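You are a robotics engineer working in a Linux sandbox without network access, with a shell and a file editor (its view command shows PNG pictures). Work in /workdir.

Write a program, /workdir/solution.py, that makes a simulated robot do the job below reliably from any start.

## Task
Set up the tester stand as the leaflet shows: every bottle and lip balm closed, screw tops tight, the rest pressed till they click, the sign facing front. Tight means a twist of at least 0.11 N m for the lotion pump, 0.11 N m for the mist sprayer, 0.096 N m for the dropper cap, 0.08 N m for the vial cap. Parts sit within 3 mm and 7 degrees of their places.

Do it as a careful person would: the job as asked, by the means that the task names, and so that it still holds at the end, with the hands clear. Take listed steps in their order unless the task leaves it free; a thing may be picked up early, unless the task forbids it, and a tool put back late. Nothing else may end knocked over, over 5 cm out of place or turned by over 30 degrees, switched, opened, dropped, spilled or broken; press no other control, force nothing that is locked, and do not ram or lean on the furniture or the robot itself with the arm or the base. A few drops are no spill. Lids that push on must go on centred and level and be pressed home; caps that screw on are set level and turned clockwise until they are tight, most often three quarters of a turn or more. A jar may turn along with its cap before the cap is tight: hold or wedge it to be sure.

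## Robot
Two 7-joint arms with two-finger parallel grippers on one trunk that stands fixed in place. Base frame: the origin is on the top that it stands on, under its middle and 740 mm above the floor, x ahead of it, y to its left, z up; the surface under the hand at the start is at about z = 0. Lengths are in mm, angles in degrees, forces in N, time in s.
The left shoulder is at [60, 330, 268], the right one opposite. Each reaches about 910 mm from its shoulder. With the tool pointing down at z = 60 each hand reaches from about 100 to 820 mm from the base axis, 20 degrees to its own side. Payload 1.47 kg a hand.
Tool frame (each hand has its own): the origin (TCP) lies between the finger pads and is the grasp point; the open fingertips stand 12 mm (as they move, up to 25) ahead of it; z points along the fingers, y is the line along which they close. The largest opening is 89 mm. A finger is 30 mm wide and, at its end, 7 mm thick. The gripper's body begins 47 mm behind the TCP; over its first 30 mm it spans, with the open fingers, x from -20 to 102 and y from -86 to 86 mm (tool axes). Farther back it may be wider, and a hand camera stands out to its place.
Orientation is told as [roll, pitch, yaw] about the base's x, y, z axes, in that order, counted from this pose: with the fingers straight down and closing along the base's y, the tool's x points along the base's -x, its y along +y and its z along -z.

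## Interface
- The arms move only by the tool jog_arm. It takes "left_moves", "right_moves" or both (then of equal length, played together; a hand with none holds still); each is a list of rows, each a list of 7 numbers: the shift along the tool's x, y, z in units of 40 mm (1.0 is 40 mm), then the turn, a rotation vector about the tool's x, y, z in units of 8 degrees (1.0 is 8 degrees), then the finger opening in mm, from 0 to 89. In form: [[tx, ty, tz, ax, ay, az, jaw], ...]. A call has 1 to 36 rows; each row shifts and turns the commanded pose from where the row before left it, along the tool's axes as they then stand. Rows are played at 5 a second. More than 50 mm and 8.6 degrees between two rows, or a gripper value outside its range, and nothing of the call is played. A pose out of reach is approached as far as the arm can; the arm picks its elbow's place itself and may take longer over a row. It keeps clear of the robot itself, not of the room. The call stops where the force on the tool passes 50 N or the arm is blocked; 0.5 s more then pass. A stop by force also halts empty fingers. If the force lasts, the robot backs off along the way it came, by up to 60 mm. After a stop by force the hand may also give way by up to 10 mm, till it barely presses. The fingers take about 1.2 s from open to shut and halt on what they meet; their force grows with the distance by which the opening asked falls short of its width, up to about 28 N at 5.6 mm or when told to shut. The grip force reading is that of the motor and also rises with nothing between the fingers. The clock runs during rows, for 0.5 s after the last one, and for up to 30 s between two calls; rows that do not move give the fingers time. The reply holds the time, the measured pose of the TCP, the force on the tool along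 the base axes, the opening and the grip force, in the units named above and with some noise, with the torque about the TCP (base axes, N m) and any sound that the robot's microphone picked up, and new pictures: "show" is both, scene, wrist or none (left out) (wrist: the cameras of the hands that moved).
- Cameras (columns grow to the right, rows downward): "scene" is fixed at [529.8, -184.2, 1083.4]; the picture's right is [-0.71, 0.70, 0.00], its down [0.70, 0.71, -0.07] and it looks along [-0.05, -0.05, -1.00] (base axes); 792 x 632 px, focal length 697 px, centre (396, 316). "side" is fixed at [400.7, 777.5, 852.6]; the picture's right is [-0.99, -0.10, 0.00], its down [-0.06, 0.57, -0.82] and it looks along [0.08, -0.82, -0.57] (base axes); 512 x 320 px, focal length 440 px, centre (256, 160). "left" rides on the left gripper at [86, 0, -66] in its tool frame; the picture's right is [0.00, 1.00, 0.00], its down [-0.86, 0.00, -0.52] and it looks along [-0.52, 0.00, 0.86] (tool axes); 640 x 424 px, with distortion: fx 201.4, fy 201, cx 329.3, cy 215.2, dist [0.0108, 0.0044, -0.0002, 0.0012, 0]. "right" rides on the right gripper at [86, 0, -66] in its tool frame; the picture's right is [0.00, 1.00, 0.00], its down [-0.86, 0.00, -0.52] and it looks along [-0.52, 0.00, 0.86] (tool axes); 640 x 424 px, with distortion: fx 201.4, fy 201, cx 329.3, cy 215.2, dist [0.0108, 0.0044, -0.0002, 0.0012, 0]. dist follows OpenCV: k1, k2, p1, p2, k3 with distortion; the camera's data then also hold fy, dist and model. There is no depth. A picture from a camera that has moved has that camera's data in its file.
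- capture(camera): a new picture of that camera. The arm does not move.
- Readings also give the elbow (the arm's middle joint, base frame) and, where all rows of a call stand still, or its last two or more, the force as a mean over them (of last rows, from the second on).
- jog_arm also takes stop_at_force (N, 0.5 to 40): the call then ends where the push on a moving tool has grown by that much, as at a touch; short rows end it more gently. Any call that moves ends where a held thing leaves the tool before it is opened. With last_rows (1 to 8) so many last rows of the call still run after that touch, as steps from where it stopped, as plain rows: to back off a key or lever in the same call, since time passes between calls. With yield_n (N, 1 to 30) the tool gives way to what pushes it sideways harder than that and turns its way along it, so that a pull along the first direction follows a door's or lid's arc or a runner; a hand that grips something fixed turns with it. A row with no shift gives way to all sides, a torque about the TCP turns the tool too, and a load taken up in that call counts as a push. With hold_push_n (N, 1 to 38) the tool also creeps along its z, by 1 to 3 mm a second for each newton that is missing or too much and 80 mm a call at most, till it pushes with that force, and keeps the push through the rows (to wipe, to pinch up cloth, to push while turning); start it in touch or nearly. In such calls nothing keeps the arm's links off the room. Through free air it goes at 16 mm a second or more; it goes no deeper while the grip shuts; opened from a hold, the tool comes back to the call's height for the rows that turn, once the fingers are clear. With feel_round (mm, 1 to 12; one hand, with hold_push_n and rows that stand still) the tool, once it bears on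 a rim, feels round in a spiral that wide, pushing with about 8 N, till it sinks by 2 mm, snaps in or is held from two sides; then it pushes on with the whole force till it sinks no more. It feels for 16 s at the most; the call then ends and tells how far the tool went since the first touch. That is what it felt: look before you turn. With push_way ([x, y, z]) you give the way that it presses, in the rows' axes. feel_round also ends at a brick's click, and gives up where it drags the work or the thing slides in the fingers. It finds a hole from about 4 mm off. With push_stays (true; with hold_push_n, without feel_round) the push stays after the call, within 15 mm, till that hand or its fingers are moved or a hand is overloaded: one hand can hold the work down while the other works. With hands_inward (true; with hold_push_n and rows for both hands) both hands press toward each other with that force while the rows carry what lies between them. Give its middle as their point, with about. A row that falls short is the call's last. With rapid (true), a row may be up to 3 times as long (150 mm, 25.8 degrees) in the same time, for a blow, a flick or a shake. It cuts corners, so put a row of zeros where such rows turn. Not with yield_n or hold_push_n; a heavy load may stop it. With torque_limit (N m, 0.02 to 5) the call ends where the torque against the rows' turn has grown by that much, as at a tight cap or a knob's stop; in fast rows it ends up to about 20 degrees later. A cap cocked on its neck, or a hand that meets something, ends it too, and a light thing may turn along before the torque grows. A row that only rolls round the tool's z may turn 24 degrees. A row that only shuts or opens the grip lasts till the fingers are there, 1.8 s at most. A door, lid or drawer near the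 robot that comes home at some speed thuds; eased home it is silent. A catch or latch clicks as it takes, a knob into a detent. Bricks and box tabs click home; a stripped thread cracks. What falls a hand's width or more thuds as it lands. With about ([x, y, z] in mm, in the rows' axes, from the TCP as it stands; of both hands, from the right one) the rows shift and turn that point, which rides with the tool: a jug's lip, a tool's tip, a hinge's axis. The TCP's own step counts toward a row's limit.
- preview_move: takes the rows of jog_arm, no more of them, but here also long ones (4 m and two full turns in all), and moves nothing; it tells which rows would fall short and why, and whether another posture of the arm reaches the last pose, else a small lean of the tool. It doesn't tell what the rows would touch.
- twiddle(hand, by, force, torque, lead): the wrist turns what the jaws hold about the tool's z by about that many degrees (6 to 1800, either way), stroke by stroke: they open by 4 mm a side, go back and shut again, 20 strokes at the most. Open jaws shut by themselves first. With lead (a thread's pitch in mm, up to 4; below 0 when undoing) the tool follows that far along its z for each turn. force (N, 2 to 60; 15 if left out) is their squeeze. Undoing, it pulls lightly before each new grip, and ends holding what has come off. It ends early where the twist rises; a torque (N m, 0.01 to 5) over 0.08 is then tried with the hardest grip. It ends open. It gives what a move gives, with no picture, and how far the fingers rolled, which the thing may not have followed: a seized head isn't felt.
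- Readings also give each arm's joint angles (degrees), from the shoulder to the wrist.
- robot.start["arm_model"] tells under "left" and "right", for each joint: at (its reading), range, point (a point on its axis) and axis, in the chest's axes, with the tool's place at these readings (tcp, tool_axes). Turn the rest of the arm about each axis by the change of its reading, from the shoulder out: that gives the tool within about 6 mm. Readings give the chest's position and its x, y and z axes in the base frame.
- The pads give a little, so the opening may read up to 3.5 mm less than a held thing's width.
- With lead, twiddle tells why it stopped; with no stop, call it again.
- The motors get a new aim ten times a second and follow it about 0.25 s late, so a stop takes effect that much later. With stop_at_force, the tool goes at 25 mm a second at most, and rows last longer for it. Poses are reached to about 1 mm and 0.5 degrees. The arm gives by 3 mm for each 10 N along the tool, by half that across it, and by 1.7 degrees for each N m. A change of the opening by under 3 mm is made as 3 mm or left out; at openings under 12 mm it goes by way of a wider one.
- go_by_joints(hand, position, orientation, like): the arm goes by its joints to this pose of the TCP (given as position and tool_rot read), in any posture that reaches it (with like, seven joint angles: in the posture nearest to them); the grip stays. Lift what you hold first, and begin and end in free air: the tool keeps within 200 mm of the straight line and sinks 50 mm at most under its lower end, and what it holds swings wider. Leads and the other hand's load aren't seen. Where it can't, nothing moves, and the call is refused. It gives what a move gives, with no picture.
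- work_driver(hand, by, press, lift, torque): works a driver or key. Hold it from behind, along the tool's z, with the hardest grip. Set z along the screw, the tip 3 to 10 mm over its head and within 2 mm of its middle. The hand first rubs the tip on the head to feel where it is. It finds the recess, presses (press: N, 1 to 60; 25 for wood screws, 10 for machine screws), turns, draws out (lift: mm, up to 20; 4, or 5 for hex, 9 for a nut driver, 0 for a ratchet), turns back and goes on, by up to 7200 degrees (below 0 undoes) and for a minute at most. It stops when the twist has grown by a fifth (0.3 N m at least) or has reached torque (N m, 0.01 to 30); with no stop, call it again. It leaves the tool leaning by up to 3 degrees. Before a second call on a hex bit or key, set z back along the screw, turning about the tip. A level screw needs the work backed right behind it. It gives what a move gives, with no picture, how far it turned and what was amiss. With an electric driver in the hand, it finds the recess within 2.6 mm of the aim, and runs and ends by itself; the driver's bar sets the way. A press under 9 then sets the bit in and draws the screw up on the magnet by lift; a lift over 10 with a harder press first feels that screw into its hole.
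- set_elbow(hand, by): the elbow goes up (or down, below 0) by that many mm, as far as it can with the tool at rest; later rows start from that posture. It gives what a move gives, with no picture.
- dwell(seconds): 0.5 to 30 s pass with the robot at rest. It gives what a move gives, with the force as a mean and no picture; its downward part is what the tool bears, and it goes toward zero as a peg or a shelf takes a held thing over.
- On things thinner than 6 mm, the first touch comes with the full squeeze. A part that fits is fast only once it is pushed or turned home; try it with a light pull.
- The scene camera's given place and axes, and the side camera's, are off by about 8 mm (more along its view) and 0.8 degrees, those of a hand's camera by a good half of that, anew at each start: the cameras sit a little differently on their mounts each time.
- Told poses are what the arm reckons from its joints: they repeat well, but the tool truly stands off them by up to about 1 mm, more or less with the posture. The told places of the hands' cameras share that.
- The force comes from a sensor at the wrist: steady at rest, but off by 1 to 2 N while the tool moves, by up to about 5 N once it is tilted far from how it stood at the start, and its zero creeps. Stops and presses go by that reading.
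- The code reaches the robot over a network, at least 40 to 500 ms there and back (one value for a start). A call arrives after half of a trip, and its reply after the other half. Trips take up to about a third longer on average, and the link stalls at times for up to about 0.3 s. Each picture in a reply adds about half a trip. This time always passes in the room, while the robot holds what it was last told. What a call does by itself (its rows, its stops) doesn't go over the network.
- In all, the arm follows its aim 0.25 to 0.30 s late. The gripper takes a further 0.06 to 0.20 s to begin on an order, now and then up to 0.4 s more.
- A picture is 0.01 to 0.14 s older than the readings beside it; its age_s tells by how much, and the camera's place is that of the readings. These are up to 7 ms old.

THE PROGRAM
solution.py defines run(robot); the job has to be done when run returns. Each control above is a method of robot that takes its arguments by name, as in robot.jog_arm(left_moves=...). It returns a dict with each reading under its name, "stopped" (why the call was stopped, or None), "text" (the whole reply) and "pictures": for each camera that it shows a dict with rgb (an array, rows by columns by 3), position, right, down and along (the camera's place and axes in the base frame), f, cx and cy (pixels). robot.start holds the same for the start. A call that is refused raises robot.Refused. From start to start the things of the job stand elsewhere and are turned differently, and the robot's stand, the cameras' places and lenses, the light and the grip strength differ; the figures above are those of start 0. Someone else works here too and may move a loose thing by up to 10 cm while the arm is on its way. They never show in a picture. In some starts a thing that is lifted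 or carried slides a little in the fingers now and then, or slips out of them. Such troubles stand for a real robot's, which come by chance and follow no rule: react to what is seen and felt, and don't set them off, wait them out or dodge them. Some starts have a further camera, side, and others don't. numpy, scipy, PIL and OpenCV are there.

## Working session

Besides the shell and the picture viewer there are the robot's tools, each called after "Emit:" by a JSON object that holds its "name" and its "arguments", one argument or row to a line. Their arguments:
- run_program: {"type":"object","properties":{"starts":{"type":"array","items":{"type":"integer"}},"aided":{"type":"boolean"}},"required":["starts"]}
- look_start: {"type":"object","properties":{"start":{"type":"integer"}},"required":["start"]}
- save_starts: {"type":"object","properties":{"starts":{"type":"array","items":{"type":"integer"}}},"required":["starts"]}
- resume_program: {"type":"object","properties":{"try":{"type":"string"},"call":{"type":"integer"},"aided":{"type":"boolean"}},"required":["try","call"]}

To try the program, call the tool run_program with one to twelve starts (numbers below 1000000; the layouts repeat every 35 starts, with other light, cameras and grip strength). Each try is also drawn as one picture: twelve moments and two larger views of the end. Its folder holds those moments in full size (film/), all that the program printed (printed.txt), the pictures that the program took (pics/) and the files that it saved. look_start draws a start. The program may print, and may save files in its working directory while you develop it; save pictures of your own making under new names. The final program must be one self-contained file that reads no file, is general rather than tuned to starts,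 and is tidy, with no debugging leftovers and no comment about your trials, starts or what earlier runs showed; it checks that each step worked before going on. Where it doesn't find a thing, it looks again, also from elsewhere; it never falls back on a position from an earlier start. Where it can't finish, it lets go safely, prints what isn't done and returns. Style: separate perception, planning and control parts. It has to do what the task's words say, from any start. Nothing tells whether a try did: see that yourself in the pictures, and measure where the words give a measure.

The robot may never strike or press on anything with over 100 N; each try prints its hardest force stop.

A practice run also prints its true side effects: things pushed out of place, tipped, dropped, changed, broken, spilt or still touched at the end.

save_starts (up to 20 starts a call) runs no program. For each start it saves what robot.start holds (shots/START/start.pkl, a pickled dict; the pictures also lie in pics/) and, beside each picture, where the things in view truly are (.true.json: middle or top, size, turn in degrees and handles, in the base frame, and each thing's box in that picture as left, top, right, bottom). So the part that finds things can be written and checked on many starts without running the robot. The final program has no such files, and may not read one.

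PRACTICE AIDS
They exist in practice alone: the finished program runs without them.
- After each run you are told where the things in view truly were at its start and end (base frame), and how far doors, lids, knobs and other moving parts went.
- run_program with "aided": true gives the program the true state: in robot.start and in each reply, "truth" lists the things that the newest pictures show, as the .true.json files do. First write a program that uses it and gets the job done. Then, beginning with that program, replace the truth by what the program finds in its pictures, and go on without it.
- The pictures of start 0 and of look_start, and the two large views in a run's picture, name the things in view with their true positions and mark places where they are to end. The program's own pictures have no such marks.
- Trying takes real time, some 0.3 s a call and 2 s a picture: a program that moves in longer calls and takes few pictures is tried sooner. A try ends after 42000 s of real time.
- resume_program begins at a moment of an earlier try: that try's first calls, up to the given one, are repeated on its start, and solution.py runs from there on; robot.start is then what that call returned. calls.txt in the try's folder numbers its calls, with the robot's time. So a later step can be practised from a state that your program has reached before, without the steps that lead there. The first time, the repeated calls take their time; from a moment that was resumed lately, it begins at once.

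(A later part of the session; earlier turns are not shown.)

```bash
cd /workdir/dev; cat src/e_planning.py
```

```text
from d4_judge import *
# ======================================================================================================================
# PLANNING: free space
# ======================================================================================================================


class Room:
    """Height maps of all that a hand or an arm must stay clear of, grown by several margins."""

    CELL, CORNER, SHAPE = 2.0, np.array([-420.0, -1080.0]), (760, 1080)
    MARGINS = (1.5, 3.0, 5.0, 8.0, 12.0)
    FINGER_COST = np.array([np.inf, 9.0, 4.0, 1.0, 0.3, 0.0])        # by the number of margins that are kept
    BODY_COST = np.array([np.inf, np.inf, 12.0, 4.0, 1.0, 0.0])
    COARSE, ARM_MARGINS = 4, (62.0, 76.0, 95.0)
    ARM_COST = np.array([np.inf, 6.0, 1.5, 0.0])
    NOTHING = -200.0

    def __init__(self, world, parts, others, blanket=NOTHING):
        """parts: (name, pose) of the things to keep clear of; others: balls of the arm that stands still;
        blanket: a height to keep above everywhere."""
        self.world, self.others = world, others
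        heights = np.maximum(self.furniture(world), np.float32(blanket))
        for name, pose in parts:
            self.paint(heights, carry(pose, KINDS[name].skin(1.6)))
        coarse = cv2.dilate(heights, np.ones((self.COARSE,) * 2), anchor=(0, 0))[::self.COARSE, ::self.COARSE]
        coarse = np.maximum(coarse, MAT_TOP)
        self.arm_maps = [self.grown(coarse, margin, self.CELL * self.COARSE).ravel() for margin in self.ARM_MARGINS]
        for side in (-1, 1):
            self.paint(heights, lathe([(330, 66)], 1.6) + SHOULDER * [1, side, 0])
        self.maps = [self.grown(heights, margin, self.CELL).ravel() for margin in self.MARGINS]

    _furniture = {}

    @classmethod
    def furniture(cls, world):
        key = np.round(world.stand, 1).tobytes(), np.asarray(world.leaflet, float).tobytes()
        if key not in cls._furniture:
            cells = cls.CORNER + cls.CELL * (np.indices(cls.SHAPE, np.float32).transpose(1, 2, 0) + 0.5)
            heights = np.full(cls.SHAPE, cls.NOTHING, np.float32)
            heights[(cells - world.stand[:2, 3]) @ world.stand[:2, 1] > WALL] = 2000
            for radius, top in TRUNK:
                heights[np.linalg.norm(cells, axis=2) < radius] = top
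            ends = (-STAND_HALF_LENGTH, STAND_HALF_LENGTH)
            cls.paint(heights, carry(world.stand, sheet(*ends, -STAND_HALF_DEPTH, STAND_STEP, LOW_TOP, 1.4)))
            cls.paint(heights, carry(world.stand, sheet(*ends, STAND_STEP, STAND_HALF_DEPTH, HIGH_TOP, 1.4)))
            for x, y, radius, _, top in POSTS:
                cls.paint(heights, carry(world.stand, lathe([(top, radius)], 1.4) + [x, y, 0]))
            board = sheet(-LEAFLET_WIDTH / 2 - 5, LEAFLET_WIDTH / 2 + 5, -5, LEAFLET_HEIGHT + 60, 8, 1.4)
            board = board @ turn(0, LEAFLET_SLOPE).T
            board[:, 2] = np.minimum(board[:, 2], LEAFLET_HEIGHT * np.sin(np.radians(LEAFLET_SLOPE)) + 10)
            if world.leaflet is not None:
                cls.paint(heights, carry(world.leaflet, board))
            cls._furniture = {key: heights}
        return cls._furniture[key]

    @classmethod
    def cells(cls, points, coarse=1):
        rows, columns = cls.SHAPE[0] // coarse, cls.SHAPE[1] // coarse
        i = ((points[..., 0] - np.float32(cls.CORNER[0])) / (cls.CELL * coarse)).astype(np.int32).clip(0, rows - 1)
        j = ((points[..., 1] - np.float32(cls.CORNER[1])) / (cls.CELL * coarse)).astype(np.int32).clip(0, columns - 1)
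        return i * columns + j

    @classmethod
    def paint(cls, heights, points):
        np.maximum.at(heights.ravel(), cls.cells(points), points[:, 2].astype(np.float32))

    @staticmethod
    def grown(heights, margin, cell):
        layers = []
        for across, above in ((1.0, 0.55), (0.75, 1.0)):
            radius = across * margin / cell
            grid = np.arange(-int(radius + 0.3), int(radius + 0.3) + 1)
            disc = (np.hypot(*np.meshgrid(grid, grid)) <= radius + 0.3).astype(np.uint8)
            layers.append(cv2.dilate(heights, disc) + np.float32(above * margin))
        return np.maximum(*layers)

    def kept(self, points, maps, coarse=1):
        """For each set of points, how many of the margins all of them keep."""
        cells, heights = self.cells(points, coarse), points[..., 2]
        count, doubtful = np.full(len(points), len(maps)), np.arange(len(points))
        for layer in maps[::-1]:
            doubtful = doubtful[(heights[doubtful] < layer[cells[doubtful]]).any(1)]
            count[doubtful] -= 1
        return count

    def top_near(self, point):
        """The height of the highest thing within a hand's width of a point."""
        return self.arm_maps[0][self.cells(point, self.COARSE)] - self.ARM_MARGINS[0]

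    def hand_cost(self, poses, opening):
        """How tight the hand stands at each of these poses; infinite where it would touch."""
        fingers, body = hand_points(opening)
        poses = poses.astype(np.float32)
        cost = self.FINGER_COST[self.kept(carry(poses, fingers), self.maps)]
        free = np.flatnonzero(np.isfinite(cost))
        points = carry(poses[free], body)
        cost[free] += self.BODY_COST[self.kept(points, self.maps)]
        cost[free[points[..., 2].min(1, initial=np.inf) < self.world.stand[2, 3] + MAT_TOP + 7]] = np.inf
        return cost

    def arm_cost(self, arm, joints):
        """How awkward each posture is; infinite where the arm would touch the room, itself or the other arm."""
        balls, slack = arm.balls(joints).astype(np.float32), arm.slack(joints)
        elbow, wrist, hand = arm.ELBOW_BALL, arm.WRIST_BALL, arm.HAND_BALL
        cost = self.ARM_COST[self.kept(balls[:, 1:hand], self.arm_maps, self.COARSE)]
        cost += 0.25 * beyond(slack, 15, np.inf) + 0.15 * beyond(joints[:, 3], 50, 150)
        cost += 0.05 * beyond(joints[:, 4], -90, 90) + 0.08 * beyond(joints[:, 5], 5, 110)
        cost += 0.01 * beyond(balls[:, wrist, 2] - balls[:, elbow, 2], -np.inf, 0)
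        cost += 0.02 * beyond(balls[:, elbow, 2], 420, np.inf)
        own = np.minimum(nearest(balls[:, hand:], balls[:, :wrist]), nearest(balls[:, wrist:], balls[:, :elbow]))
        folded = (joints[:, 3] < 32) | (joints[:, 3] > 165) | (joints[:, 5] > 128) | (own < 132)
        cost[(slack < 4) | folded | (nearest(balls, self.others[None]) < 145)] = np.inf
        for posture in arm.refused:
            cost[np.abs(joints - posture).max(1) < 8] = np.inf
        return cost

    def clears(self, poses, load):
        """For each pose, whether a load (points in the tool frame) stays above everything."""
        return self.kept(carry(poses.astype(np.float32), load), self.maps) > 1

    def roomy(self, poses, opening, load):
        """For each pose, whether the hand and its load (points in the tool frame) are well clear of everything."""
        points = carry(poses.astype(np.float32), np.vstack([*hand_points(opening), load]))
        floor = np.maximum(self.maps[-1][self.cells(points)], self.world.stand[2, 3] + MAT_TOP + 12)
        return (points[..., 2] > floor).all(1)

    def passable(self, arm, joints, opening, load):
        """Whether arm, hand and load are well clear in all these postures."""
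        return np.isfinite(self.arm_cost(arm, joints)).all() and self.roomy(arm.tool(joints), opening, load).all()


# ======================================================================================================================
# PLANNING: ways through free air
# ======================================================================================================================

NO_LOAD = np.zeros((0, 3))


def swing_samples(arm, start, end, spacing):
    """Postures along a swing of the joints, so many that the hand moves by about spacing mm between two."""
    marks = arm.balls(np.linspace(start, end, 13))[:, arm.WRIST_BALL:]
    return np.linspace(start, end, int(12 * np.linalg.norm(np.diff(marks, axis=0), axis=2).max() / spacing) + 2)


def legs(arm, start, end):
    """Splits a swing of the joints so that the tool stays near the straight line in each leg."""
    path = arm.tool(np.linspace(start, end, 30))[:, :3, 3]
    strays = gap_to_segment(path, path[0], path[-1] + 1e-3).max()
    sinks = min(path[0, 2], path[-1, 2]) - path[:, 2].min()
    if strays < 150 and sinks < 30:
        return [end]
    middle = (start + end) / 2
    return legs(arm, start, middle) + legs(arm, middle, end)


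def route(arm, room, start, end, opening, load=NO_LOAD):
    """Postures to swing through, from start to end, or None where no way is found."""
    cramped = not room.passable(arm, start[None], opening, load)

    def free(a, b):
        samples = swing_samples(arm, a, b, 12)
        samples = samples[min(4 if cramped and a is start else 1, len(samples) - 1):]
        return room.passable(arm, samples[::-7], opening, load) and room.passable(arm, samples, opening, load)

    def walk(stations):
        return [q for a, b in zip(stations, stations[1:]) for q in legs(arm, a, b)]

    if free(start, end):
        return walk([start, end])
    rng = np.random.default_rng(0)
    from_start, to_end = [], []
    for spread in np.linspace(8, 60, 300):
        via = start + rng.uniform(0, 1) * (end - start) + rng.normal(0, spread, 7)
        if not room.passable(arm, via[None], opening, load):
            continue
        first, last = free(start, via), free(via, end)
        if first and last:
            return walk([start, via, end])
        pairs = [(via, b) for b in to_end[-4:]] if first else [(a, via) for a in from_start[-4:]] if last else []
        for a, b in pairs:
            if free(a, b):
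                return walk([start, a, b, end])
        (from_start if first else to_end if last else []).append(via)
    return None


@dataclass
class Stroke:
    """A working pose, and the pose straight above from which the hand comes down to it."""

    low: np.ndarray
    high: np.ndarray
    joints: np.ndarray                           # the posture at the high pose
    opening: float
    cost: float


def travel_cost(joints, start):
    change = np.abs(joints - start)
    return 0.012 * change[..., :4].max(-1) + 0.006 * change[..., 4:].max(-1)


def stroke_to(arm, room, low, opening, start, load=NO_LOAD, turn_by=0.0):
    """The best way down to a pose, or None. With turn_by, the tool must also be able to turn that far there."""
    joints = arm.postures(low)
    cost = room.arm_cost(arm, joints) + travel_cost(joints, start) if len(joints) else np.zeros(0)
    best = np.argsort(cost)[:14]
    joints = joints[best[np.isfinite(cost[best])]]
    if not len(joints):
        return None
    points = carry(low, np.vstack([hand_points(opening)[0], load]))
    rise = max(room.top_near(low[:3, 3]) + 22 - points[:, 2].min(), 50)
    high = shifted(low, UP * rise)
    track, kept = arm.follow(joints, between(low, high, int(rise / 30) + 1))
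    tried = np.concatenate([joints[:, None], track], 1)
    if turn_by:
        more, also = arm.follow(joints, low @ upright(np.zeros(3), steps(0, turn_by, 10)[1:]))
        tried, kept = np.concatenate([tried, more], 1), kept & also
    cost = room.arm_cost(arm, tried.reshape(-1, 7)).reshape(len(joints), -1).max(1) + travel_cost(track[:, -1], start)
    cost[~kept] = np.inf
    best = cost.argmin()
    return Stroke(low, high, track[best, -1], opening, cost[best]) if np.isfinite(cost[best]) else None


def plan_view(arm, room, start, opening, points, sight, distance, screens):
    """The best posture from which the hand's camera sees the points, from about that direction and distance."""
    heading, tilt, far = (a.ravel() for a in np.meshgrid(np.arange(0.0, 360, 15), CAMERA_TILT + np.arange(-36, 50, 12),
                                                         distance * np.array([1, 1.12, 1.3, 1.5, 1.8, 2.2])))
    axes = tool_axes(heading, tilt)
    sights = axes @ turn(1, -CAMERA_TILT)[:, 2]
    eyes = points.mean(0) - far[:, None] * sights
    poses = make_pose(axes, eyes - axes @ CAMERA_PLACE)
    costs = 0.08 * angle_between(sights, sight) + 0.035 * (far - distance)
    clear = np.flatnonzero(room.roomy(poses, opening, NO_LOAD))
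    best, limit = None, np.inf
    for i in clear[np.argsort(costs[clear])]:
        if costs[i] > limit - 0.7:
            break
        extra = costs[i] + 10 * screens.hide(eyes[i], points).mean()
        joints = arm.postures(poses[i]) if extra < limit - 0.7 else []
        if len(joints):
            cost = room.arm_cost(arm, joints) + travel_cost(joints, start) + extra
            if cost.min() < limit:
                best, limit = joints[cost.argmin()], cost.min()
    return best


def plan_rest(arm, room, start, places):
    """The best posture with the hand pointing about down at one of the places."""
    poses = [make_pose(tool_axes(heading, 10.0), place) for place in places for heading in np.arange(0.0, 360, 45)]
    joints = np.vstack([np.zeros((0, 7))] + [arm.postures(pose) for pose in poses])
    cost = room.arm_cost(arm, joints) + travel_cost(joints, start)
    return joints[cost.argmin()] if np.isfinite(cost).any() else None


def jog_is_free(arm, room, start, poses, opening, load):
    """Whether the arm can follow the poses from its posture without hand, load or links touching anything."""
    track, kept = arm.follow(start[None], poses)
    return (kept[0] and np.isfinite(room.arm_cost(arm, track[0])).all() and room.clears(poses, load).all()
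            and np.isfinite(room.hand_cost(poses, opening)).all())


def plan_peeks(arm, room, start, hover, opening, load, points, screens_at):
    """Two poses near hover, the farther one first, from which the hand's camera sees the points past its load."""
    forward, options = unit(hover[:3, 0] * [1, 1, 0]), []
    for height, ahead in ((h, a) for h in (3, 18, 35, 60) for a in (0, -18, 18, -36, 36)):
        pose = shifted(hover, UP * height + forward * ahead)
        if np.isfinite(room.hand_cost(pose[None], opening)[0]) and room.clears(pose[None], load)[0]:
            eye = carry(pose, CAMERA_PLACE)
            hidden = screens_at(pose).hide(eye, points).mean()
            options.append((6 * hidden + 0.015 * np.linalg.norm(eye - points.mean(0)), pose, eye - points.mean(0)))
    pairs = [(a[0] + b[0] + 0.2 * max(20 - angle_between(a[2], b[2]), 0), a[1], b[1])
             for a in options for b in options if np.linalg.norm(a[2]) >= np.linalg.norm(b[2])]
    for _, *poses in sorted(pairs, key=lambda pair: pair[0])[:30]:
        way = np.vstack([between(a, b, 3) for a, b in zip([arm.tool(start), *poses], poses)])
        track, kept = arm.follow(start[None], way)
        if kept[0] and np.isfinite(room.arm_cost(arm, track[0])).all():
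            return poses
    return [hover]


# ======================================================================================================================
# PLANNING: grips
# ======================================================================================================================

TILT_RANGE = (-60.0, 100.0)
GAPS = ((9.0, 0.0), (6.0, 0.5), (4.0, 2.0))      # room between each open finger and the part, and its cost


@dataclass
class Transfer:
    """How one hand takes a part and sets it down."""

    hold: np.ndarray                             # the part's pose in the tool frame
    pick: Stroke
    place: Stroke
    cost: float


def holding(lean, foot):
    """A part's pose in the tool frame; lean is the tool's tilt while the part is upright."""
    return make_pose(tool_axes(0.0, lean).swapaxes(-1, -2), foot)


@lru_cache(maxsize=None)
def grip_table(kind):
    """All grips on a part's band: lean, the foot's place in the tool frame, and a cost for a short or skewed hold."""
    lean, across, behind = (a.ravel() for a in np.meshgrid(np.arange(-175.0, 181, 5), np.arange(-15.0, 16, 1.5),
                                                           np.arange(-3.0, 30, 1.5)))
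    tip, axis = fingertip(kind.width), holding(lean, np.zeros(3))[:, :3, 2]
    foot = np.c_[across, 0 * across, tip - behind] - axis * kind.middle
    levels = steps(*kind.band, 1.0)
    line = foot[:, None] + axis[:, None] * levels[:, None]
    inside = np.minimum(PAD_HALF_WIDTH - np.abs(line[..., 0]), np.minimum(tip - line[..., 2],
                                                                          line[..., 2] - tip + PAD_LENGTH))
    contact = np.clip(inside / 4, 0, 1).sum(1) / min(len(levels), 18)
    cost = 12 * np.clip(1 - contact, 0, 1) ** 1.5 + 0.04 * np.abs(across) + 0.02 * np.abs(behind - 12)
    good = contact > 0.3
    return lean[good], foot[good], cost[good]


def ways_to_face(kind, pose):
    """The headings from which level jaws can close on a part, each with how far the part leans that way."""
    slant = angle_between(pose[:3, 2], UP)
    if kind.length:
        return azimuth(pose[:3, 0]) + np.array([0.0, 180.0]), np.zeros(2)
    if slant < 8 or slant > 172:
        return np.arange(0.0, 360, 10), np.full(36, 180.0 * (slant > 90))
    return azimuth(pose[:3, 2]) + np.array([0.0, 180.0]), np.array([slant, -slant])


def tool_at(kind, pose, lean, foot, heading, slant):
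    """The tool pose that holds a part, which is at pose, with the given grip."""
    axes = tool_axes(heading, lean - slant)
    middle = kind.middle
    in_tool = foot + holding(lean, foot)[..., :3, 2] * middle
    return make_pose(axes, carry(pose, UP * middle) - (axes @ in_tool[..., None])[..., 0])


def pad_bottom(poses, opening):
    """The height of the finger pads' lowest point."""
    x, z = PAD_HALF_WIDTH - PAD_CORNER, fingertip(opening) - PAD_CORNER
    corners = [(x, 0, z), (-x, 0, z), (x, 0, z - 36), (-x, 0, z - 36)]
    return carry(poses, corners)[..., 2].min(-1) - PAD_CORNER


def usable_grips(kind, stations):
    """The few best grips for each lean that keep the fingers above the given heights at each (pose, height)."""
    lean, foot, cost = grip_table(kind)
    for pose, lowest in stations:
        fits = np.full(len(lean), np.inf)
        for slant in set(ways_to_face(kind, pose)[1]):
            tilt = wrap(lean - slant)
            spare = pad_bottom(tool_at(kind, pose, lean, foot, 0.0, slant), kind.width) - lowest
            able = (tilt >= TILT_RANGE[0]) & (tilt <= TILT_RANGE[1]) & (spare >= 0)
            fits = np.where(able, np.minimum(fits, 0.02 * np.abs(tilt) + 0.5 * np.clip(2 - spare, 0, 2)), fits)
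        lean, foot, cost = (a[np.isfinite(fits)] for a in (lean, foot, cost + fits))
    chosen = []
    for value in np.unique(lean):
        left = np.flatnonzero(lean == value)
        for _ in range(3):
            if len(left):
                chosen.append(left[cost[left].argmin()])
                left = left[np.linalg.norm(foot[left] - foot[chosen[-1]], axis=1) > 5]
    return [(lean[i], foot[i], cost[i]) for i in sorted(chosen, key=lambda i: cost[i])]


def hand_options(room, kind, pose, lean, foot):
    """(cost, tool pose, opening) for each free way to have this grip on a part at pose, the best first."""
    heading, slant = ways_to_face(kind, pose)
    tilt = wrap(lean - slant)
    able = (tilt >= TILT_RANGE[0]) & (tilt <= TILT_RANGE[1])
    poses = tool_at(kind, pose, lean, foot, heading[able], slant[able])
    openings = [round(kind.width + 2 * gap) for gap, _ in GAPS]
    cost = np.array([room.hand_cost(poses, opening) + extra for opening, (_, extra) in zip(openings, GAPS)])
    options = [(cost[g, i], poses[i], openings[g]) for i, g in enumerate(cost.argmin(0)) if np.isfinite(cost[g, i])]
    return sorted(options, key=lambda option: option[0])


def best_stroke(arm, room, options, start, limit=np.inf, **more):
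    """The cheapest stroke to one of the options, if it costs less than limit."""
    best = None
    for cost, pose, opening in options:
        if cost >= limit - 0.3:
            break
        stroke = stroke_to(arm, room, pose, opening, start, **more)
        if stroke and stroke.cost + cost < limit:
            best = replace(stroke, cost=stroke.cost + cost)
            limit = best.cost
    return best


def floor_at(world, kind, pose):
    """How low the fingers may come beside a loose part."""
    return world.ground(carry(pose, UP * kind.middle) + ring(20, 0, 8)).max() + 1.2


def plan_transfer(arm, room, kind, start, source, target, lowest):
    """The best way to take a part from source to target, where the fingers may come down to the height lowest."""
    best = None
    for lean, foot, cost in usable_grips(kind, [(source, floor_at(room.world, kind, source)), (target, lowest)]):
        limit = (best.cost - 1.0 if best else np.inf) - cost
        if limit < 2:
            break
        picks = hand_options(room, kind, source, lean, foot)
        places = hand_options(room, kind, target, lean, foot) if picks and picks[0][0] < limit else []
        load = carry(holding(lean, foot), kind.skin(8))
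        pick = places and best_stroke(arm, room, picks, start, limit - places[0][0], load=load)
        if pick:
            hold = np.linalg.inv(pick.low) @ source
            facing = [o for o in places if (o[1] @ hold)[:3, 0] @ target[:3, 0] > 0 or not kind.length]
            place = best_stroke(arm, room, facing, pick.joints, limit - pick.cost, load=load)
            if place:
                best = Transfer(hold, pick, place, cost + pick.cost + place.cost)
    return best


def resting_place(world, name):
    """Where a part comes to rest when it is set in place, before it is screwed or pressed home."""
    return shifted(world.home(name), UP * KINDS[name].travel)


def entry_depth(kind):
    """How far a part goes down from where its foot is level with the top of what takes it, till it rests."""
    if kind.on:
        return KINDS[kind.on].home[2] + KINDS[kind.on].height - kind.home[2] - kind.travel
    return (HIGH_TOP if kind.home[1] > STAND_STEP else LOW_TOP) - kind.home[2]


def engagement(kind):
    """The last part of that way, on which a close fit is needed."""
    return min(entry_depth(kind) - next((z for z, radius in kind.profile if radius > 4.7), 0), 12.0)


def plan_setting(arm, room, name, start, source):
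    target = resting_place(room.world, name)
    return plan_transfer(arm, room, KINDS[name], start, source, target, target[2, 3] + KINDS[name].reach)


def tool_for(low, hold, target, keep_heading):
    """The tool pose nearest to low that brings a held part to target."""
    if keep_heading:
        return target @ np.linalg.inv(hold)
    axis = (low @ hold)[:3, 2]
    swing = unit(np.cross(axis, target[:3, 2])) * np.radians(angle_between(axis, target[:3, 2]))
    axes = Rotation.from_rotvec(swing).as_matrix() @ low[:3, :3]
    return make_pose(axes, target[:3, 3] - axes @ hold[:3, 3])


# ======================================================================================================================
# PLANNING: screwing, pressing, and moving parts to where they can be taken
# ======================================================================================================================


def pointing_down(fingertips, opening):
    """Tool poses, one for each 10 degrees of heading clockwise, that put the fingertips at a point."""
    return make_pose(tool_axes(np.arange(0.0, -360, -10), 0.0), fingertips + UP * fingertip(opening))


def plan_turning(arm, room, kind, pose, start):
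    """A stroke down to a screw top, and the angle by which the hand is free to turn it in one go."""
    opening = round(kind.width + 9)
    poses = pointing_down(carry(pose, UP * max(kind.band[0] + 3, kind.band[1] - 18)), kind.width)
    cost = room.hand_cost(shifted(poses, -UP * min(kind.travel, 2.0)), opening)
    for arc in (180, 120, 90, 60, 40):
        worst = np.max([np.roll(cost, -k) for k in range(arc // 10 + 1)], 0)
        options = [(worst[i], poses[i], opening) for i in np.argsort(worst) if worst[i] < (6 if arc > 60 else 30)]
        stroke = best_stroke(arm, room, options, start, turn_by=arc)
        if stroke:
            return stroke, arc
    raise Trouble(f"there is no room to turn the {kind.name}")


def plan_pressing(arm, room, kind, pose, start):
    """A stroke that ends with the shut fingertips on a part's top."""
    poses = pointing_down(carry(pose, UP * kind.height), 0)
    cost = room.hand_cost(shifted(poses, -UP * kind.travel), 0)
    stroke = best_stroke(arm, room, [(cost[i], poses[i], 0) for i in np.argsort(cost) if np.isfinite(cost[i])], start)
    if not stroke:
        raise Trouble(f"there is no room to press the {kind.name}")
    return stroke


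def free_spots(world, name, near):
    """Points on the mat with room around them, the roomiest and nearest first."""
    spots = carry(world.stand, sheet(MAT[0] + 30, MAT[1] - 30, MAT[2] + 30, MAT[3] - 30, MAT_TOP, 15))
    stand = sheet(-STAND_HALF_LENGTH, STAND_HALF_LENGTH, -STAND_HALF_DEPTH, STAND_HALF_DEPTH, 0, 12)
    posts = [ring(radius, 0, 6) + [x, y, 0] for x, y, radius, *_ in POSTS]
    things = np.vstack([carry(world.stand, np.vstack([stand, *posts])),
                        *[carry(pose, KINDS[other].skin(12)) for other, pose in world.others(name)]])
    room = np.linalg.norm(spots[:, None, :2] - things[:, :2], axis=2).min(1)
    merit = np.minimum(room, 70) - 0.04 * np.linalg.norm(spots - near, axis=1)
    chosen = []
    for i in np.argsort(-merit):
        if room[i] > 30 and all(np.linalg.norm(spots[i] - other) > 60 for other in chosen):
            chosen.append(spots[i])
    return chosen, things


def ways_to_leave(world, name, spot, things):
    """Poses in which a part can be left at a spot: upright if it can stand, or lying clear of other things."""
    kind, radius = KINDS[name], max(r for _, r in KINDS[name].profile)
    poses = [upright(spot)] if kind.profile[0][1] > 8 else []
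    for axis in direction(azimuth(world.stand[:3, 0]) + np.arange(0.0, 360, 45)):
        pose = along(spot + UP * radius - axis * kind.middle, axis)
        skin = carry(pose, kind.skin(12))
        if nearest(skin[:, :2], things[:, :2]) > 15 and world.ground(skin).min() > spot[2] - 1:
            poses.append(pose)
    return poses


def plan_staging(arm, room, name, start, worth_having):
    """A transfer of a part to a free spot on the mat, and the pose that it gets there; None if there is none.

    worth_having(pose) gives the cost of going on from such a pose.
    """
    world, kind, best, limit = room.world, KINDS[name], None, np.inf
    source = world.parts[name]
    spots, things = free_spots(world, name, world.middle(name))
    for spot in spots[:7]:
        for pose in ways_to_leave(world, name, spot, things):
            transfer = plan_transfer(arm, room, kind, start, source, pose, floor_at(world, kind, pose))
            cost = transfer.cost + worth_having(pose) if transfer and transfer.cost < limit else np.inf
            if cost < limit:
                best, limit = (transfer, pose), cost
        if limit < 25:
            break
    return best
```

```bash
cd /workdir/dev; cat src/f_control.py src/g_scout.py
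```

```text
from e_planning import *
# ======================================================================================================================
# CONTROL: one hand
# ======================================================================================================================


class Hand:
    """Commands for one arm and its gripper, their latest readings, and what the fingers hold."""

    ROW_SHIFT, ROW_TURN, MOST_ROWS = 40.0, 8.0, 36
    GIVE = np.array([0.25, 0.25, 0.62])          # mm by which the arm gives for each newton
    SPLAY = 0.35                                 # mm that a pushing tool strays outward for each mm that it gives

    def __init__(self, robot, side):
        self.robot, self.side, self.arm = robot, side, Arm(side)
        self.reading = robot.start
        self.jaw = min(self.width, WIDEST)
        self.lens = np.zeros(len(LENS_SPREAD))
        self.held, self.hold = None, None        # a part's kind, and its pose in the tool frame
        self.strain = np.zeros(3)                # how far the commanded pose has been pushed past the true one
        self.rise_to = None                      # the height of free air, while the hand is down among things
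        self.clicks = 0

    def read(self, name):
        return np.array(self.reading[f"{self.side}_{name}"], float)

    @property
    def pose(self):
        axes = Rotation.from_euler("xyz", self.read("tool_rot"), degrees=True).as_matrix() @ tool_axes(180.0, 0.0)
        return make_pose(axes, self.read("position"))

    @property
    def height(self):
        return self.read("position")[2]

    @property
    def joints(self):
        return self.read("joint angles")

    @property
    def force(self):
        return self.read("contact_force")

    @property
    def width(self):
        return float(self.read("grip_width"))

    @property
    def opening(self):
        return round(self.width)

    @property
    def stopped(self):
        return self.reading["stopped"]

    @property
    def load(self):
        return carry(self.hold, self.held.skin(8)) if self.held else NO_LOAD

    def grips(self, kind):
        return -3.6 < self.width - kind.width < 1.5

    def play(self, poses, jaw=None, rest=0, **options):
        """Jogs through the poses, one row each, and then rests for some rows."""
        self.jaw = self.jaw if jaw is None else float(np.clip(jaw, 0, WIDEST))
        rows, last = [], self.pose
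        for pose in poses:
            step = np.linalg.inv(last) @ pose
            swing = Rotation.from_matrix(step[:3, :3]).as_rotvec(degrees=True)
            rows.append([*(step[:3, 3] / self.ROW_SHIFT).tolist(), *(swing / self.ROW_TURN).tolist(), self.jaw])
            last = pose
        rows += [[0.0] * 6 + [self.jaw]] * rest
        self.reading = self.robot.jog_arm(**{f"{self.side}_moves": rows}, **options)
        heard = self.reading["text"].partition("heard:")[2].partition("\n")[0]
        self.clicks += "snap" in heard or "click" in heard
        if self.stopped:
            self.strain = np.zeros(3)

    def move(self, pose, jaw=None, pace=30.0, rest=0, **options):
        """Goes straight to a pose, at most pace mm a row."""
        distance, angle = apart(self.pose, pose)
        count = min(int(max(distance / pace, angle / self.ROW_TURN)) + 1, self.MOST_ROWS - rest)
        self.play(between(self.pose, pose, count), jaw, rest, **options)

    def glide(self, pose, **options):
        """Goes straight to a pose through what should be free air."""
        self.move(pose, **options)
        if self.stopped or apart(self.pose, pose)[0] > 4:
            raise Trouble(f"the {self.side} hand did not get where it was sent ({self.stopped or 'it fell short'})")

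    def feel_down(self, pose, pace=0.7, force=3.0):
        """Creeps towards a pose till it touches something. Returns by how much it stayed above the pose."""
        self.move(pose, pace=pace, stop_at_force=force)
        return self.height - pose[2, 3]

    def roll(self, by, lead=0.0, pace=8.0, **options):
        """Turns the tool about its own axis, following a thread with that lead. Returns how far it turned."""
        start, angles = self.pose, steps(0, by, max(pace, abs(by) / self.MOST_ROWS + 0.01))[1:]
        self.play(start @ upright(UP * lead * angles[:, None] / 360, angles), **options)
        return by / 2 + wrap(azimuth(start[:3, :3].T @ self.pose[:3, 0]) - by / 2)

    def bear_down(self, force, tare):
        """Corrects the push, so that it is straight down and of that force; tare is the force read with no push."""
        shift = (self.force - tare - UP * force) * self.GIVE
        shift += self.SPLAY * shift[2] * unit((self.pose[:3, 3] - self.arm.shoulder) * [1, 1, 0])
        self.strain = self.strain + shift
        self.move(shifted(self.pose, shift), pace=3.0, rest=3)

    def ease_off(self):
        if self.strain.any():
            strain, self.strain = self.strain, np.zeros(3)
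            self.move(shifted(self.pose, -strain), pace=10.0, rest=1)

    def set_jaw(self, opening):
        if abs(opening - self.jaw) >= 3:
            self.play([], opening, rest=1)

    def rise(self):
        """Goes straight up into free air."""
        self.ease_off()
        if self.rise_to is not None and self.rise_to > self.height + 2:
            self.move(shifted(self.pose, UP * (self.rise_to - self.height)))
        self.rise_to = None

    def swing(self, postures):
        """Swings the joints through the postures. Returns False, and notes it, where the robot refuses one."""
        for joints in postures:
            pose = self.arm.tool(joints)
            angles = roll_pitch_yaw(pose[:3, :3] @ tool_axes(180.0, 0.0).T)
            try:
                self.reading = self.robot.go_by_joints(hand=self.side, position=pose[:3, 3].tolist(),
                                                       orientation=angles.tolist(), like=joints.tolist())
            except self.robot.Refused:
                self.arm.refused.append(joints)
                return False
            if self.stopped:
                raise Trouble(f"the {self.side} arm was stopped on its way ({self.stopped})")
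        return True


# ======================================================================================================================
# CONTROL: both arms in free air
# ======================================================================================================================


class Rig:
    """The two hands and the world that they move in. One hand works while the other is parked."""

    PARKING = {"left": ((560, -380, 250), (600, -300, 300)), "right": ((-40, 130, 300), (-120, 100, 320))}

    def __init__(self, robot):
        self.robot, self.world = robot, None
        self.left, self.right = Hand(robot, "left"), Hand(robot, "right")
        self.parked = set()

    def other(self, hand):
        return self.left if hand is self.right else self.right

    def room(self, hand, without=(), extra=(), blanket=Room.NOTHING):
        other = self.other(hand)
        return Room(self.world, [*self.world.others(*without), *extra], other.arm.balls(other.joints), blanket)

    def as_view(self, camera, picture):
        """A picture that was taken just now, with the parts of the robot that hide things in it."""
        lens, screens = None, Screens()
        for hand in (self.left, self.right):
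            screens += arm_screens(hand.arm, hand.joints, with_hand=hand.side != camera)
            if hand.held:
                screens += part_screens(hand.held, hand.pose @ hand.hold, -1.0)
            if hand.side == camera:
                lens, screens = hand.lens, screens + hand_screens(hand.pose, hand.width)
        return View(picture, lens, screens)

    def view(self, camera):
        return self.as_view(camera, self.robot.capture(camera=camera)["pictures"][camera])

    def travel(self, hand, joints, room=None):
        """Swings an arm to a posture, around all that is in the way."""
        hand.rise()
        self.parked.discard(hand.side)
        room = room or self.room(hand)
        for _ in range(3):
            way = route(hand.arm, room, hand.joints, joints, hand.opening, hand.load)
            if way is None:
                break
            if hand.swing(way):
                return
        raise Trouble(f"the {hand.side} arm finds no free way")

    def approach(self, hand, stroke):
        """Brings a hand to the top of a stroke."""
        if not hand.held:
            hand.rise()
            hand.set_jaw(stroke.opening)
        self.travel(hand, stroke.joints)
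        hand.rise_to = stroke.high[2, 3]

    def park(self, hand):
        if hand.side not in self.parked:
            hand.rise()
            room = self.room(hand)
            joints = plan_rest(hand.arm, room, hand.joints, carry(self.world.stand, self.PARKING[hand.side]))
            if joints is None:
                raise Trouble(f"there is no room to park the {hand.side} arm")
            self.travel(hand, joints, room)
            self.parked.add(hand.side)
from f_control import *
# ======================================================================================================================
# CONTROL: looking for things
# ======================================================================================================================


class Scout:
    """Moves the hands' cameras about to keep the world up to date."""

    ROUNDS = ({"left": ((210, -50), (330, -60), (350, 110)),
               "right": ((-320, -20), (-170, -20), (-20, -40), (120, 0), (240, 60))},
              {"left": ((420, 10), (290, 150), (270, -130)),
               "right": ((-390, 90), (-250, -130), (-230, 110), (-60, -140), (90, -140), (170, 130))})
    OVER_PARTS, OVER_LEAFLET = 120.0, 280.0

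    def __init__(self, rig):
        self.rig = rig

    @property
    def world(self):
        return self.rig.world

    def look_at(self, hand, points, sights, distance, room, screens=Screens()):
        """Views of the points from about these directions; those that cannot be had are left out."""
        views = []
        for sight in sights:
            joints = plan_view(hand.arm, room, hand.joints, hand.opening, points, sight, distance, screens)
            try:
                if joints is not None:
                    self.rig.travel(hand, joints, room)
                    views.append(self.rig.view(hand.side))
            except Trouble as trouble:
                print(f"A view is left out: {trouble}.")
        return views

    def look_down(self, hand, spots):
        """Views from well above spots on the bench."""
        room = self.rig.room(hand, blanket=self.OVER_LEAFLET if self.world.leaflet is None else self.OVER_PARTS)
        return [view for spot in spots for view in self.look_at(hand, spot[None], [-UP], 250.0, room)]

    def look_round(self, spots):
        """Views of the whole bench."""
        views = []
        for hand in (self.rig.left, self.rig.right):
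            if hand is self.rig.right or self.world.parts:
                self.rig.park(self.rig.other(hand))
            views += self.look_down(hand, carry(self.world.stand, [(x, y, MAT_TOP) for x, y in spots[hand.side]]))
        return views

    def first_glance(self):
        """Finds the stand roughly in the first pictures, or else in new ones from higher up."""
        rig = self.rig
        views = [rig.as_view(camera, picture) for camera, picture in rig.robot.start["pictures"].items()]
        for _ in range(3):
            stand = spot_stand(views)
            if stand is not None:
                return World(stand, find_leaflet(views, stand))
            for hand in (rig.left, rig.right):
                hand.glide(shifted(hand.pose, UP * 50))
            views = [rig.view(camera) for camera in ("scene", "left", "right")]
        raise Trouble("the stand is not to be seen")

    def survey(self):
        """Finds the stand, the leaflet and the parts, and calibrates the hands' cameras on the stand's edges."""
        world = self.rig.world = self.first_glance()
        views, lenses = [], [self.rig.left.lens, self.rig.right.lens]
        for spots in self.ROUNDS:
            views += self.look_round(spots)
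            world.stand, share = fit_stand(views, world.stand, Screens(), lenses, (10, 7, 5, 3, 2, 1.5), (15, 15, 0.3, 2))
            leaflet = find_leaflet(views, world.stand)
            world.leaflet = world.leaflet if leaflet is None else leaflet
            self.find(views, [name for name in KINDS if name not in world.parts])
            print("SURVEY", share, world.missing, {n: carry(np.linalg.inv(world.stand), world.middle(n)).round().tolist() + [round(angle_between(p[:3, 2], UP))] for n, p in world.parts.items()})  # DEBUG
            if share > 0.4 and leaflet is not None and not world.missing:
                return
        if share <= 0.4 or world.leaflet is None:
            raise Trouble("the stand and the leaflet cannot be measured")

    def find(self, views, wanted, centre=None, radius=np.inf):
        """Updates the world from the views, searching them afresh for the wanted parts."""
        world = self.world
        if "sign" in wanted:
            known = [world.parts["sign"]] if "sign" in world.parts else []
            poses = (sign_pose(views, world, pose) for pose in [*known, find_sign(views, world.stand)] if pose is not None)
            pose = next((pose for pose in poses if pose is not None), None)
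            world.missing = world.missing - {"sign"} if pose is not None else world.missing | {"sign"}
            world.parts.update({} if pose is None else {"sign": pose})
        take_stock(views, world, [name for name in wanted if name != "sign"], centre, radius)

    def look_closely(self, hand, name):
        """Views of a loose part from two sides; of a lying part, towards its two ends."""
        world, kind = self.world, KINDS[name]
        pose, middle = world.parts[name], world.middle(name)
        across = pose[:3, 1] if kind.length else pose[:3, 2] if is_lying(pose) else np.cross(UP, middle - hand.arm.shoulder)
        sights = [direction(azimuth(side * across), -55.0) for side in (1, -1)]
        distance = 150.0 if kind.height < 35 or is_lying(pose) else 200.0
        points = carry(pose, kind.skin(12))
        return self.look_at(hand, points, sights, distance, self.rig.room(hand), world_screens(world, name))

    def search(self, names):
        """Looks for missing parts: first around where they were, then all over the bench."""
        world, hand = self.world, self.rig.right
        for name in names:
            if name in world.missing and name in world.parts:
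                centre = world.middle(name) * [1, 1, 0]
                self.rig.park(self.rig.left)
                self.find(self.look_down(hand, centre + ring(70, MAT_TOP, 3)), [name], centre, 160)
        for spots in self.ROUNDS:
            if world.missing & set(names):
                self.find(self.look_round(spots), list(world.missing))

    def locate(self, hand, name):
        """Makes sure where a loose part is and how it lies."""
        for _ in range(3):
            self.search([name])
            if name in self.world.missing:
                break
            self.rig.park(self.rig.other(hand))
            before = self.world.middle(name)
            self.find(self.look_closely(hand, name), [name], before, 60)
            print("LOCATE", name, self.world.missing, carry(np.linalg.inv(self.world.stand), self.world.middle(name)), self.world.middle(name) - before, self.world.parts[name][:3, 2].round(2).tolist())  # DEBUG
            if name not in self.world.missing:
                return
        raise Trouble(f"the {name} is not to be found")
```

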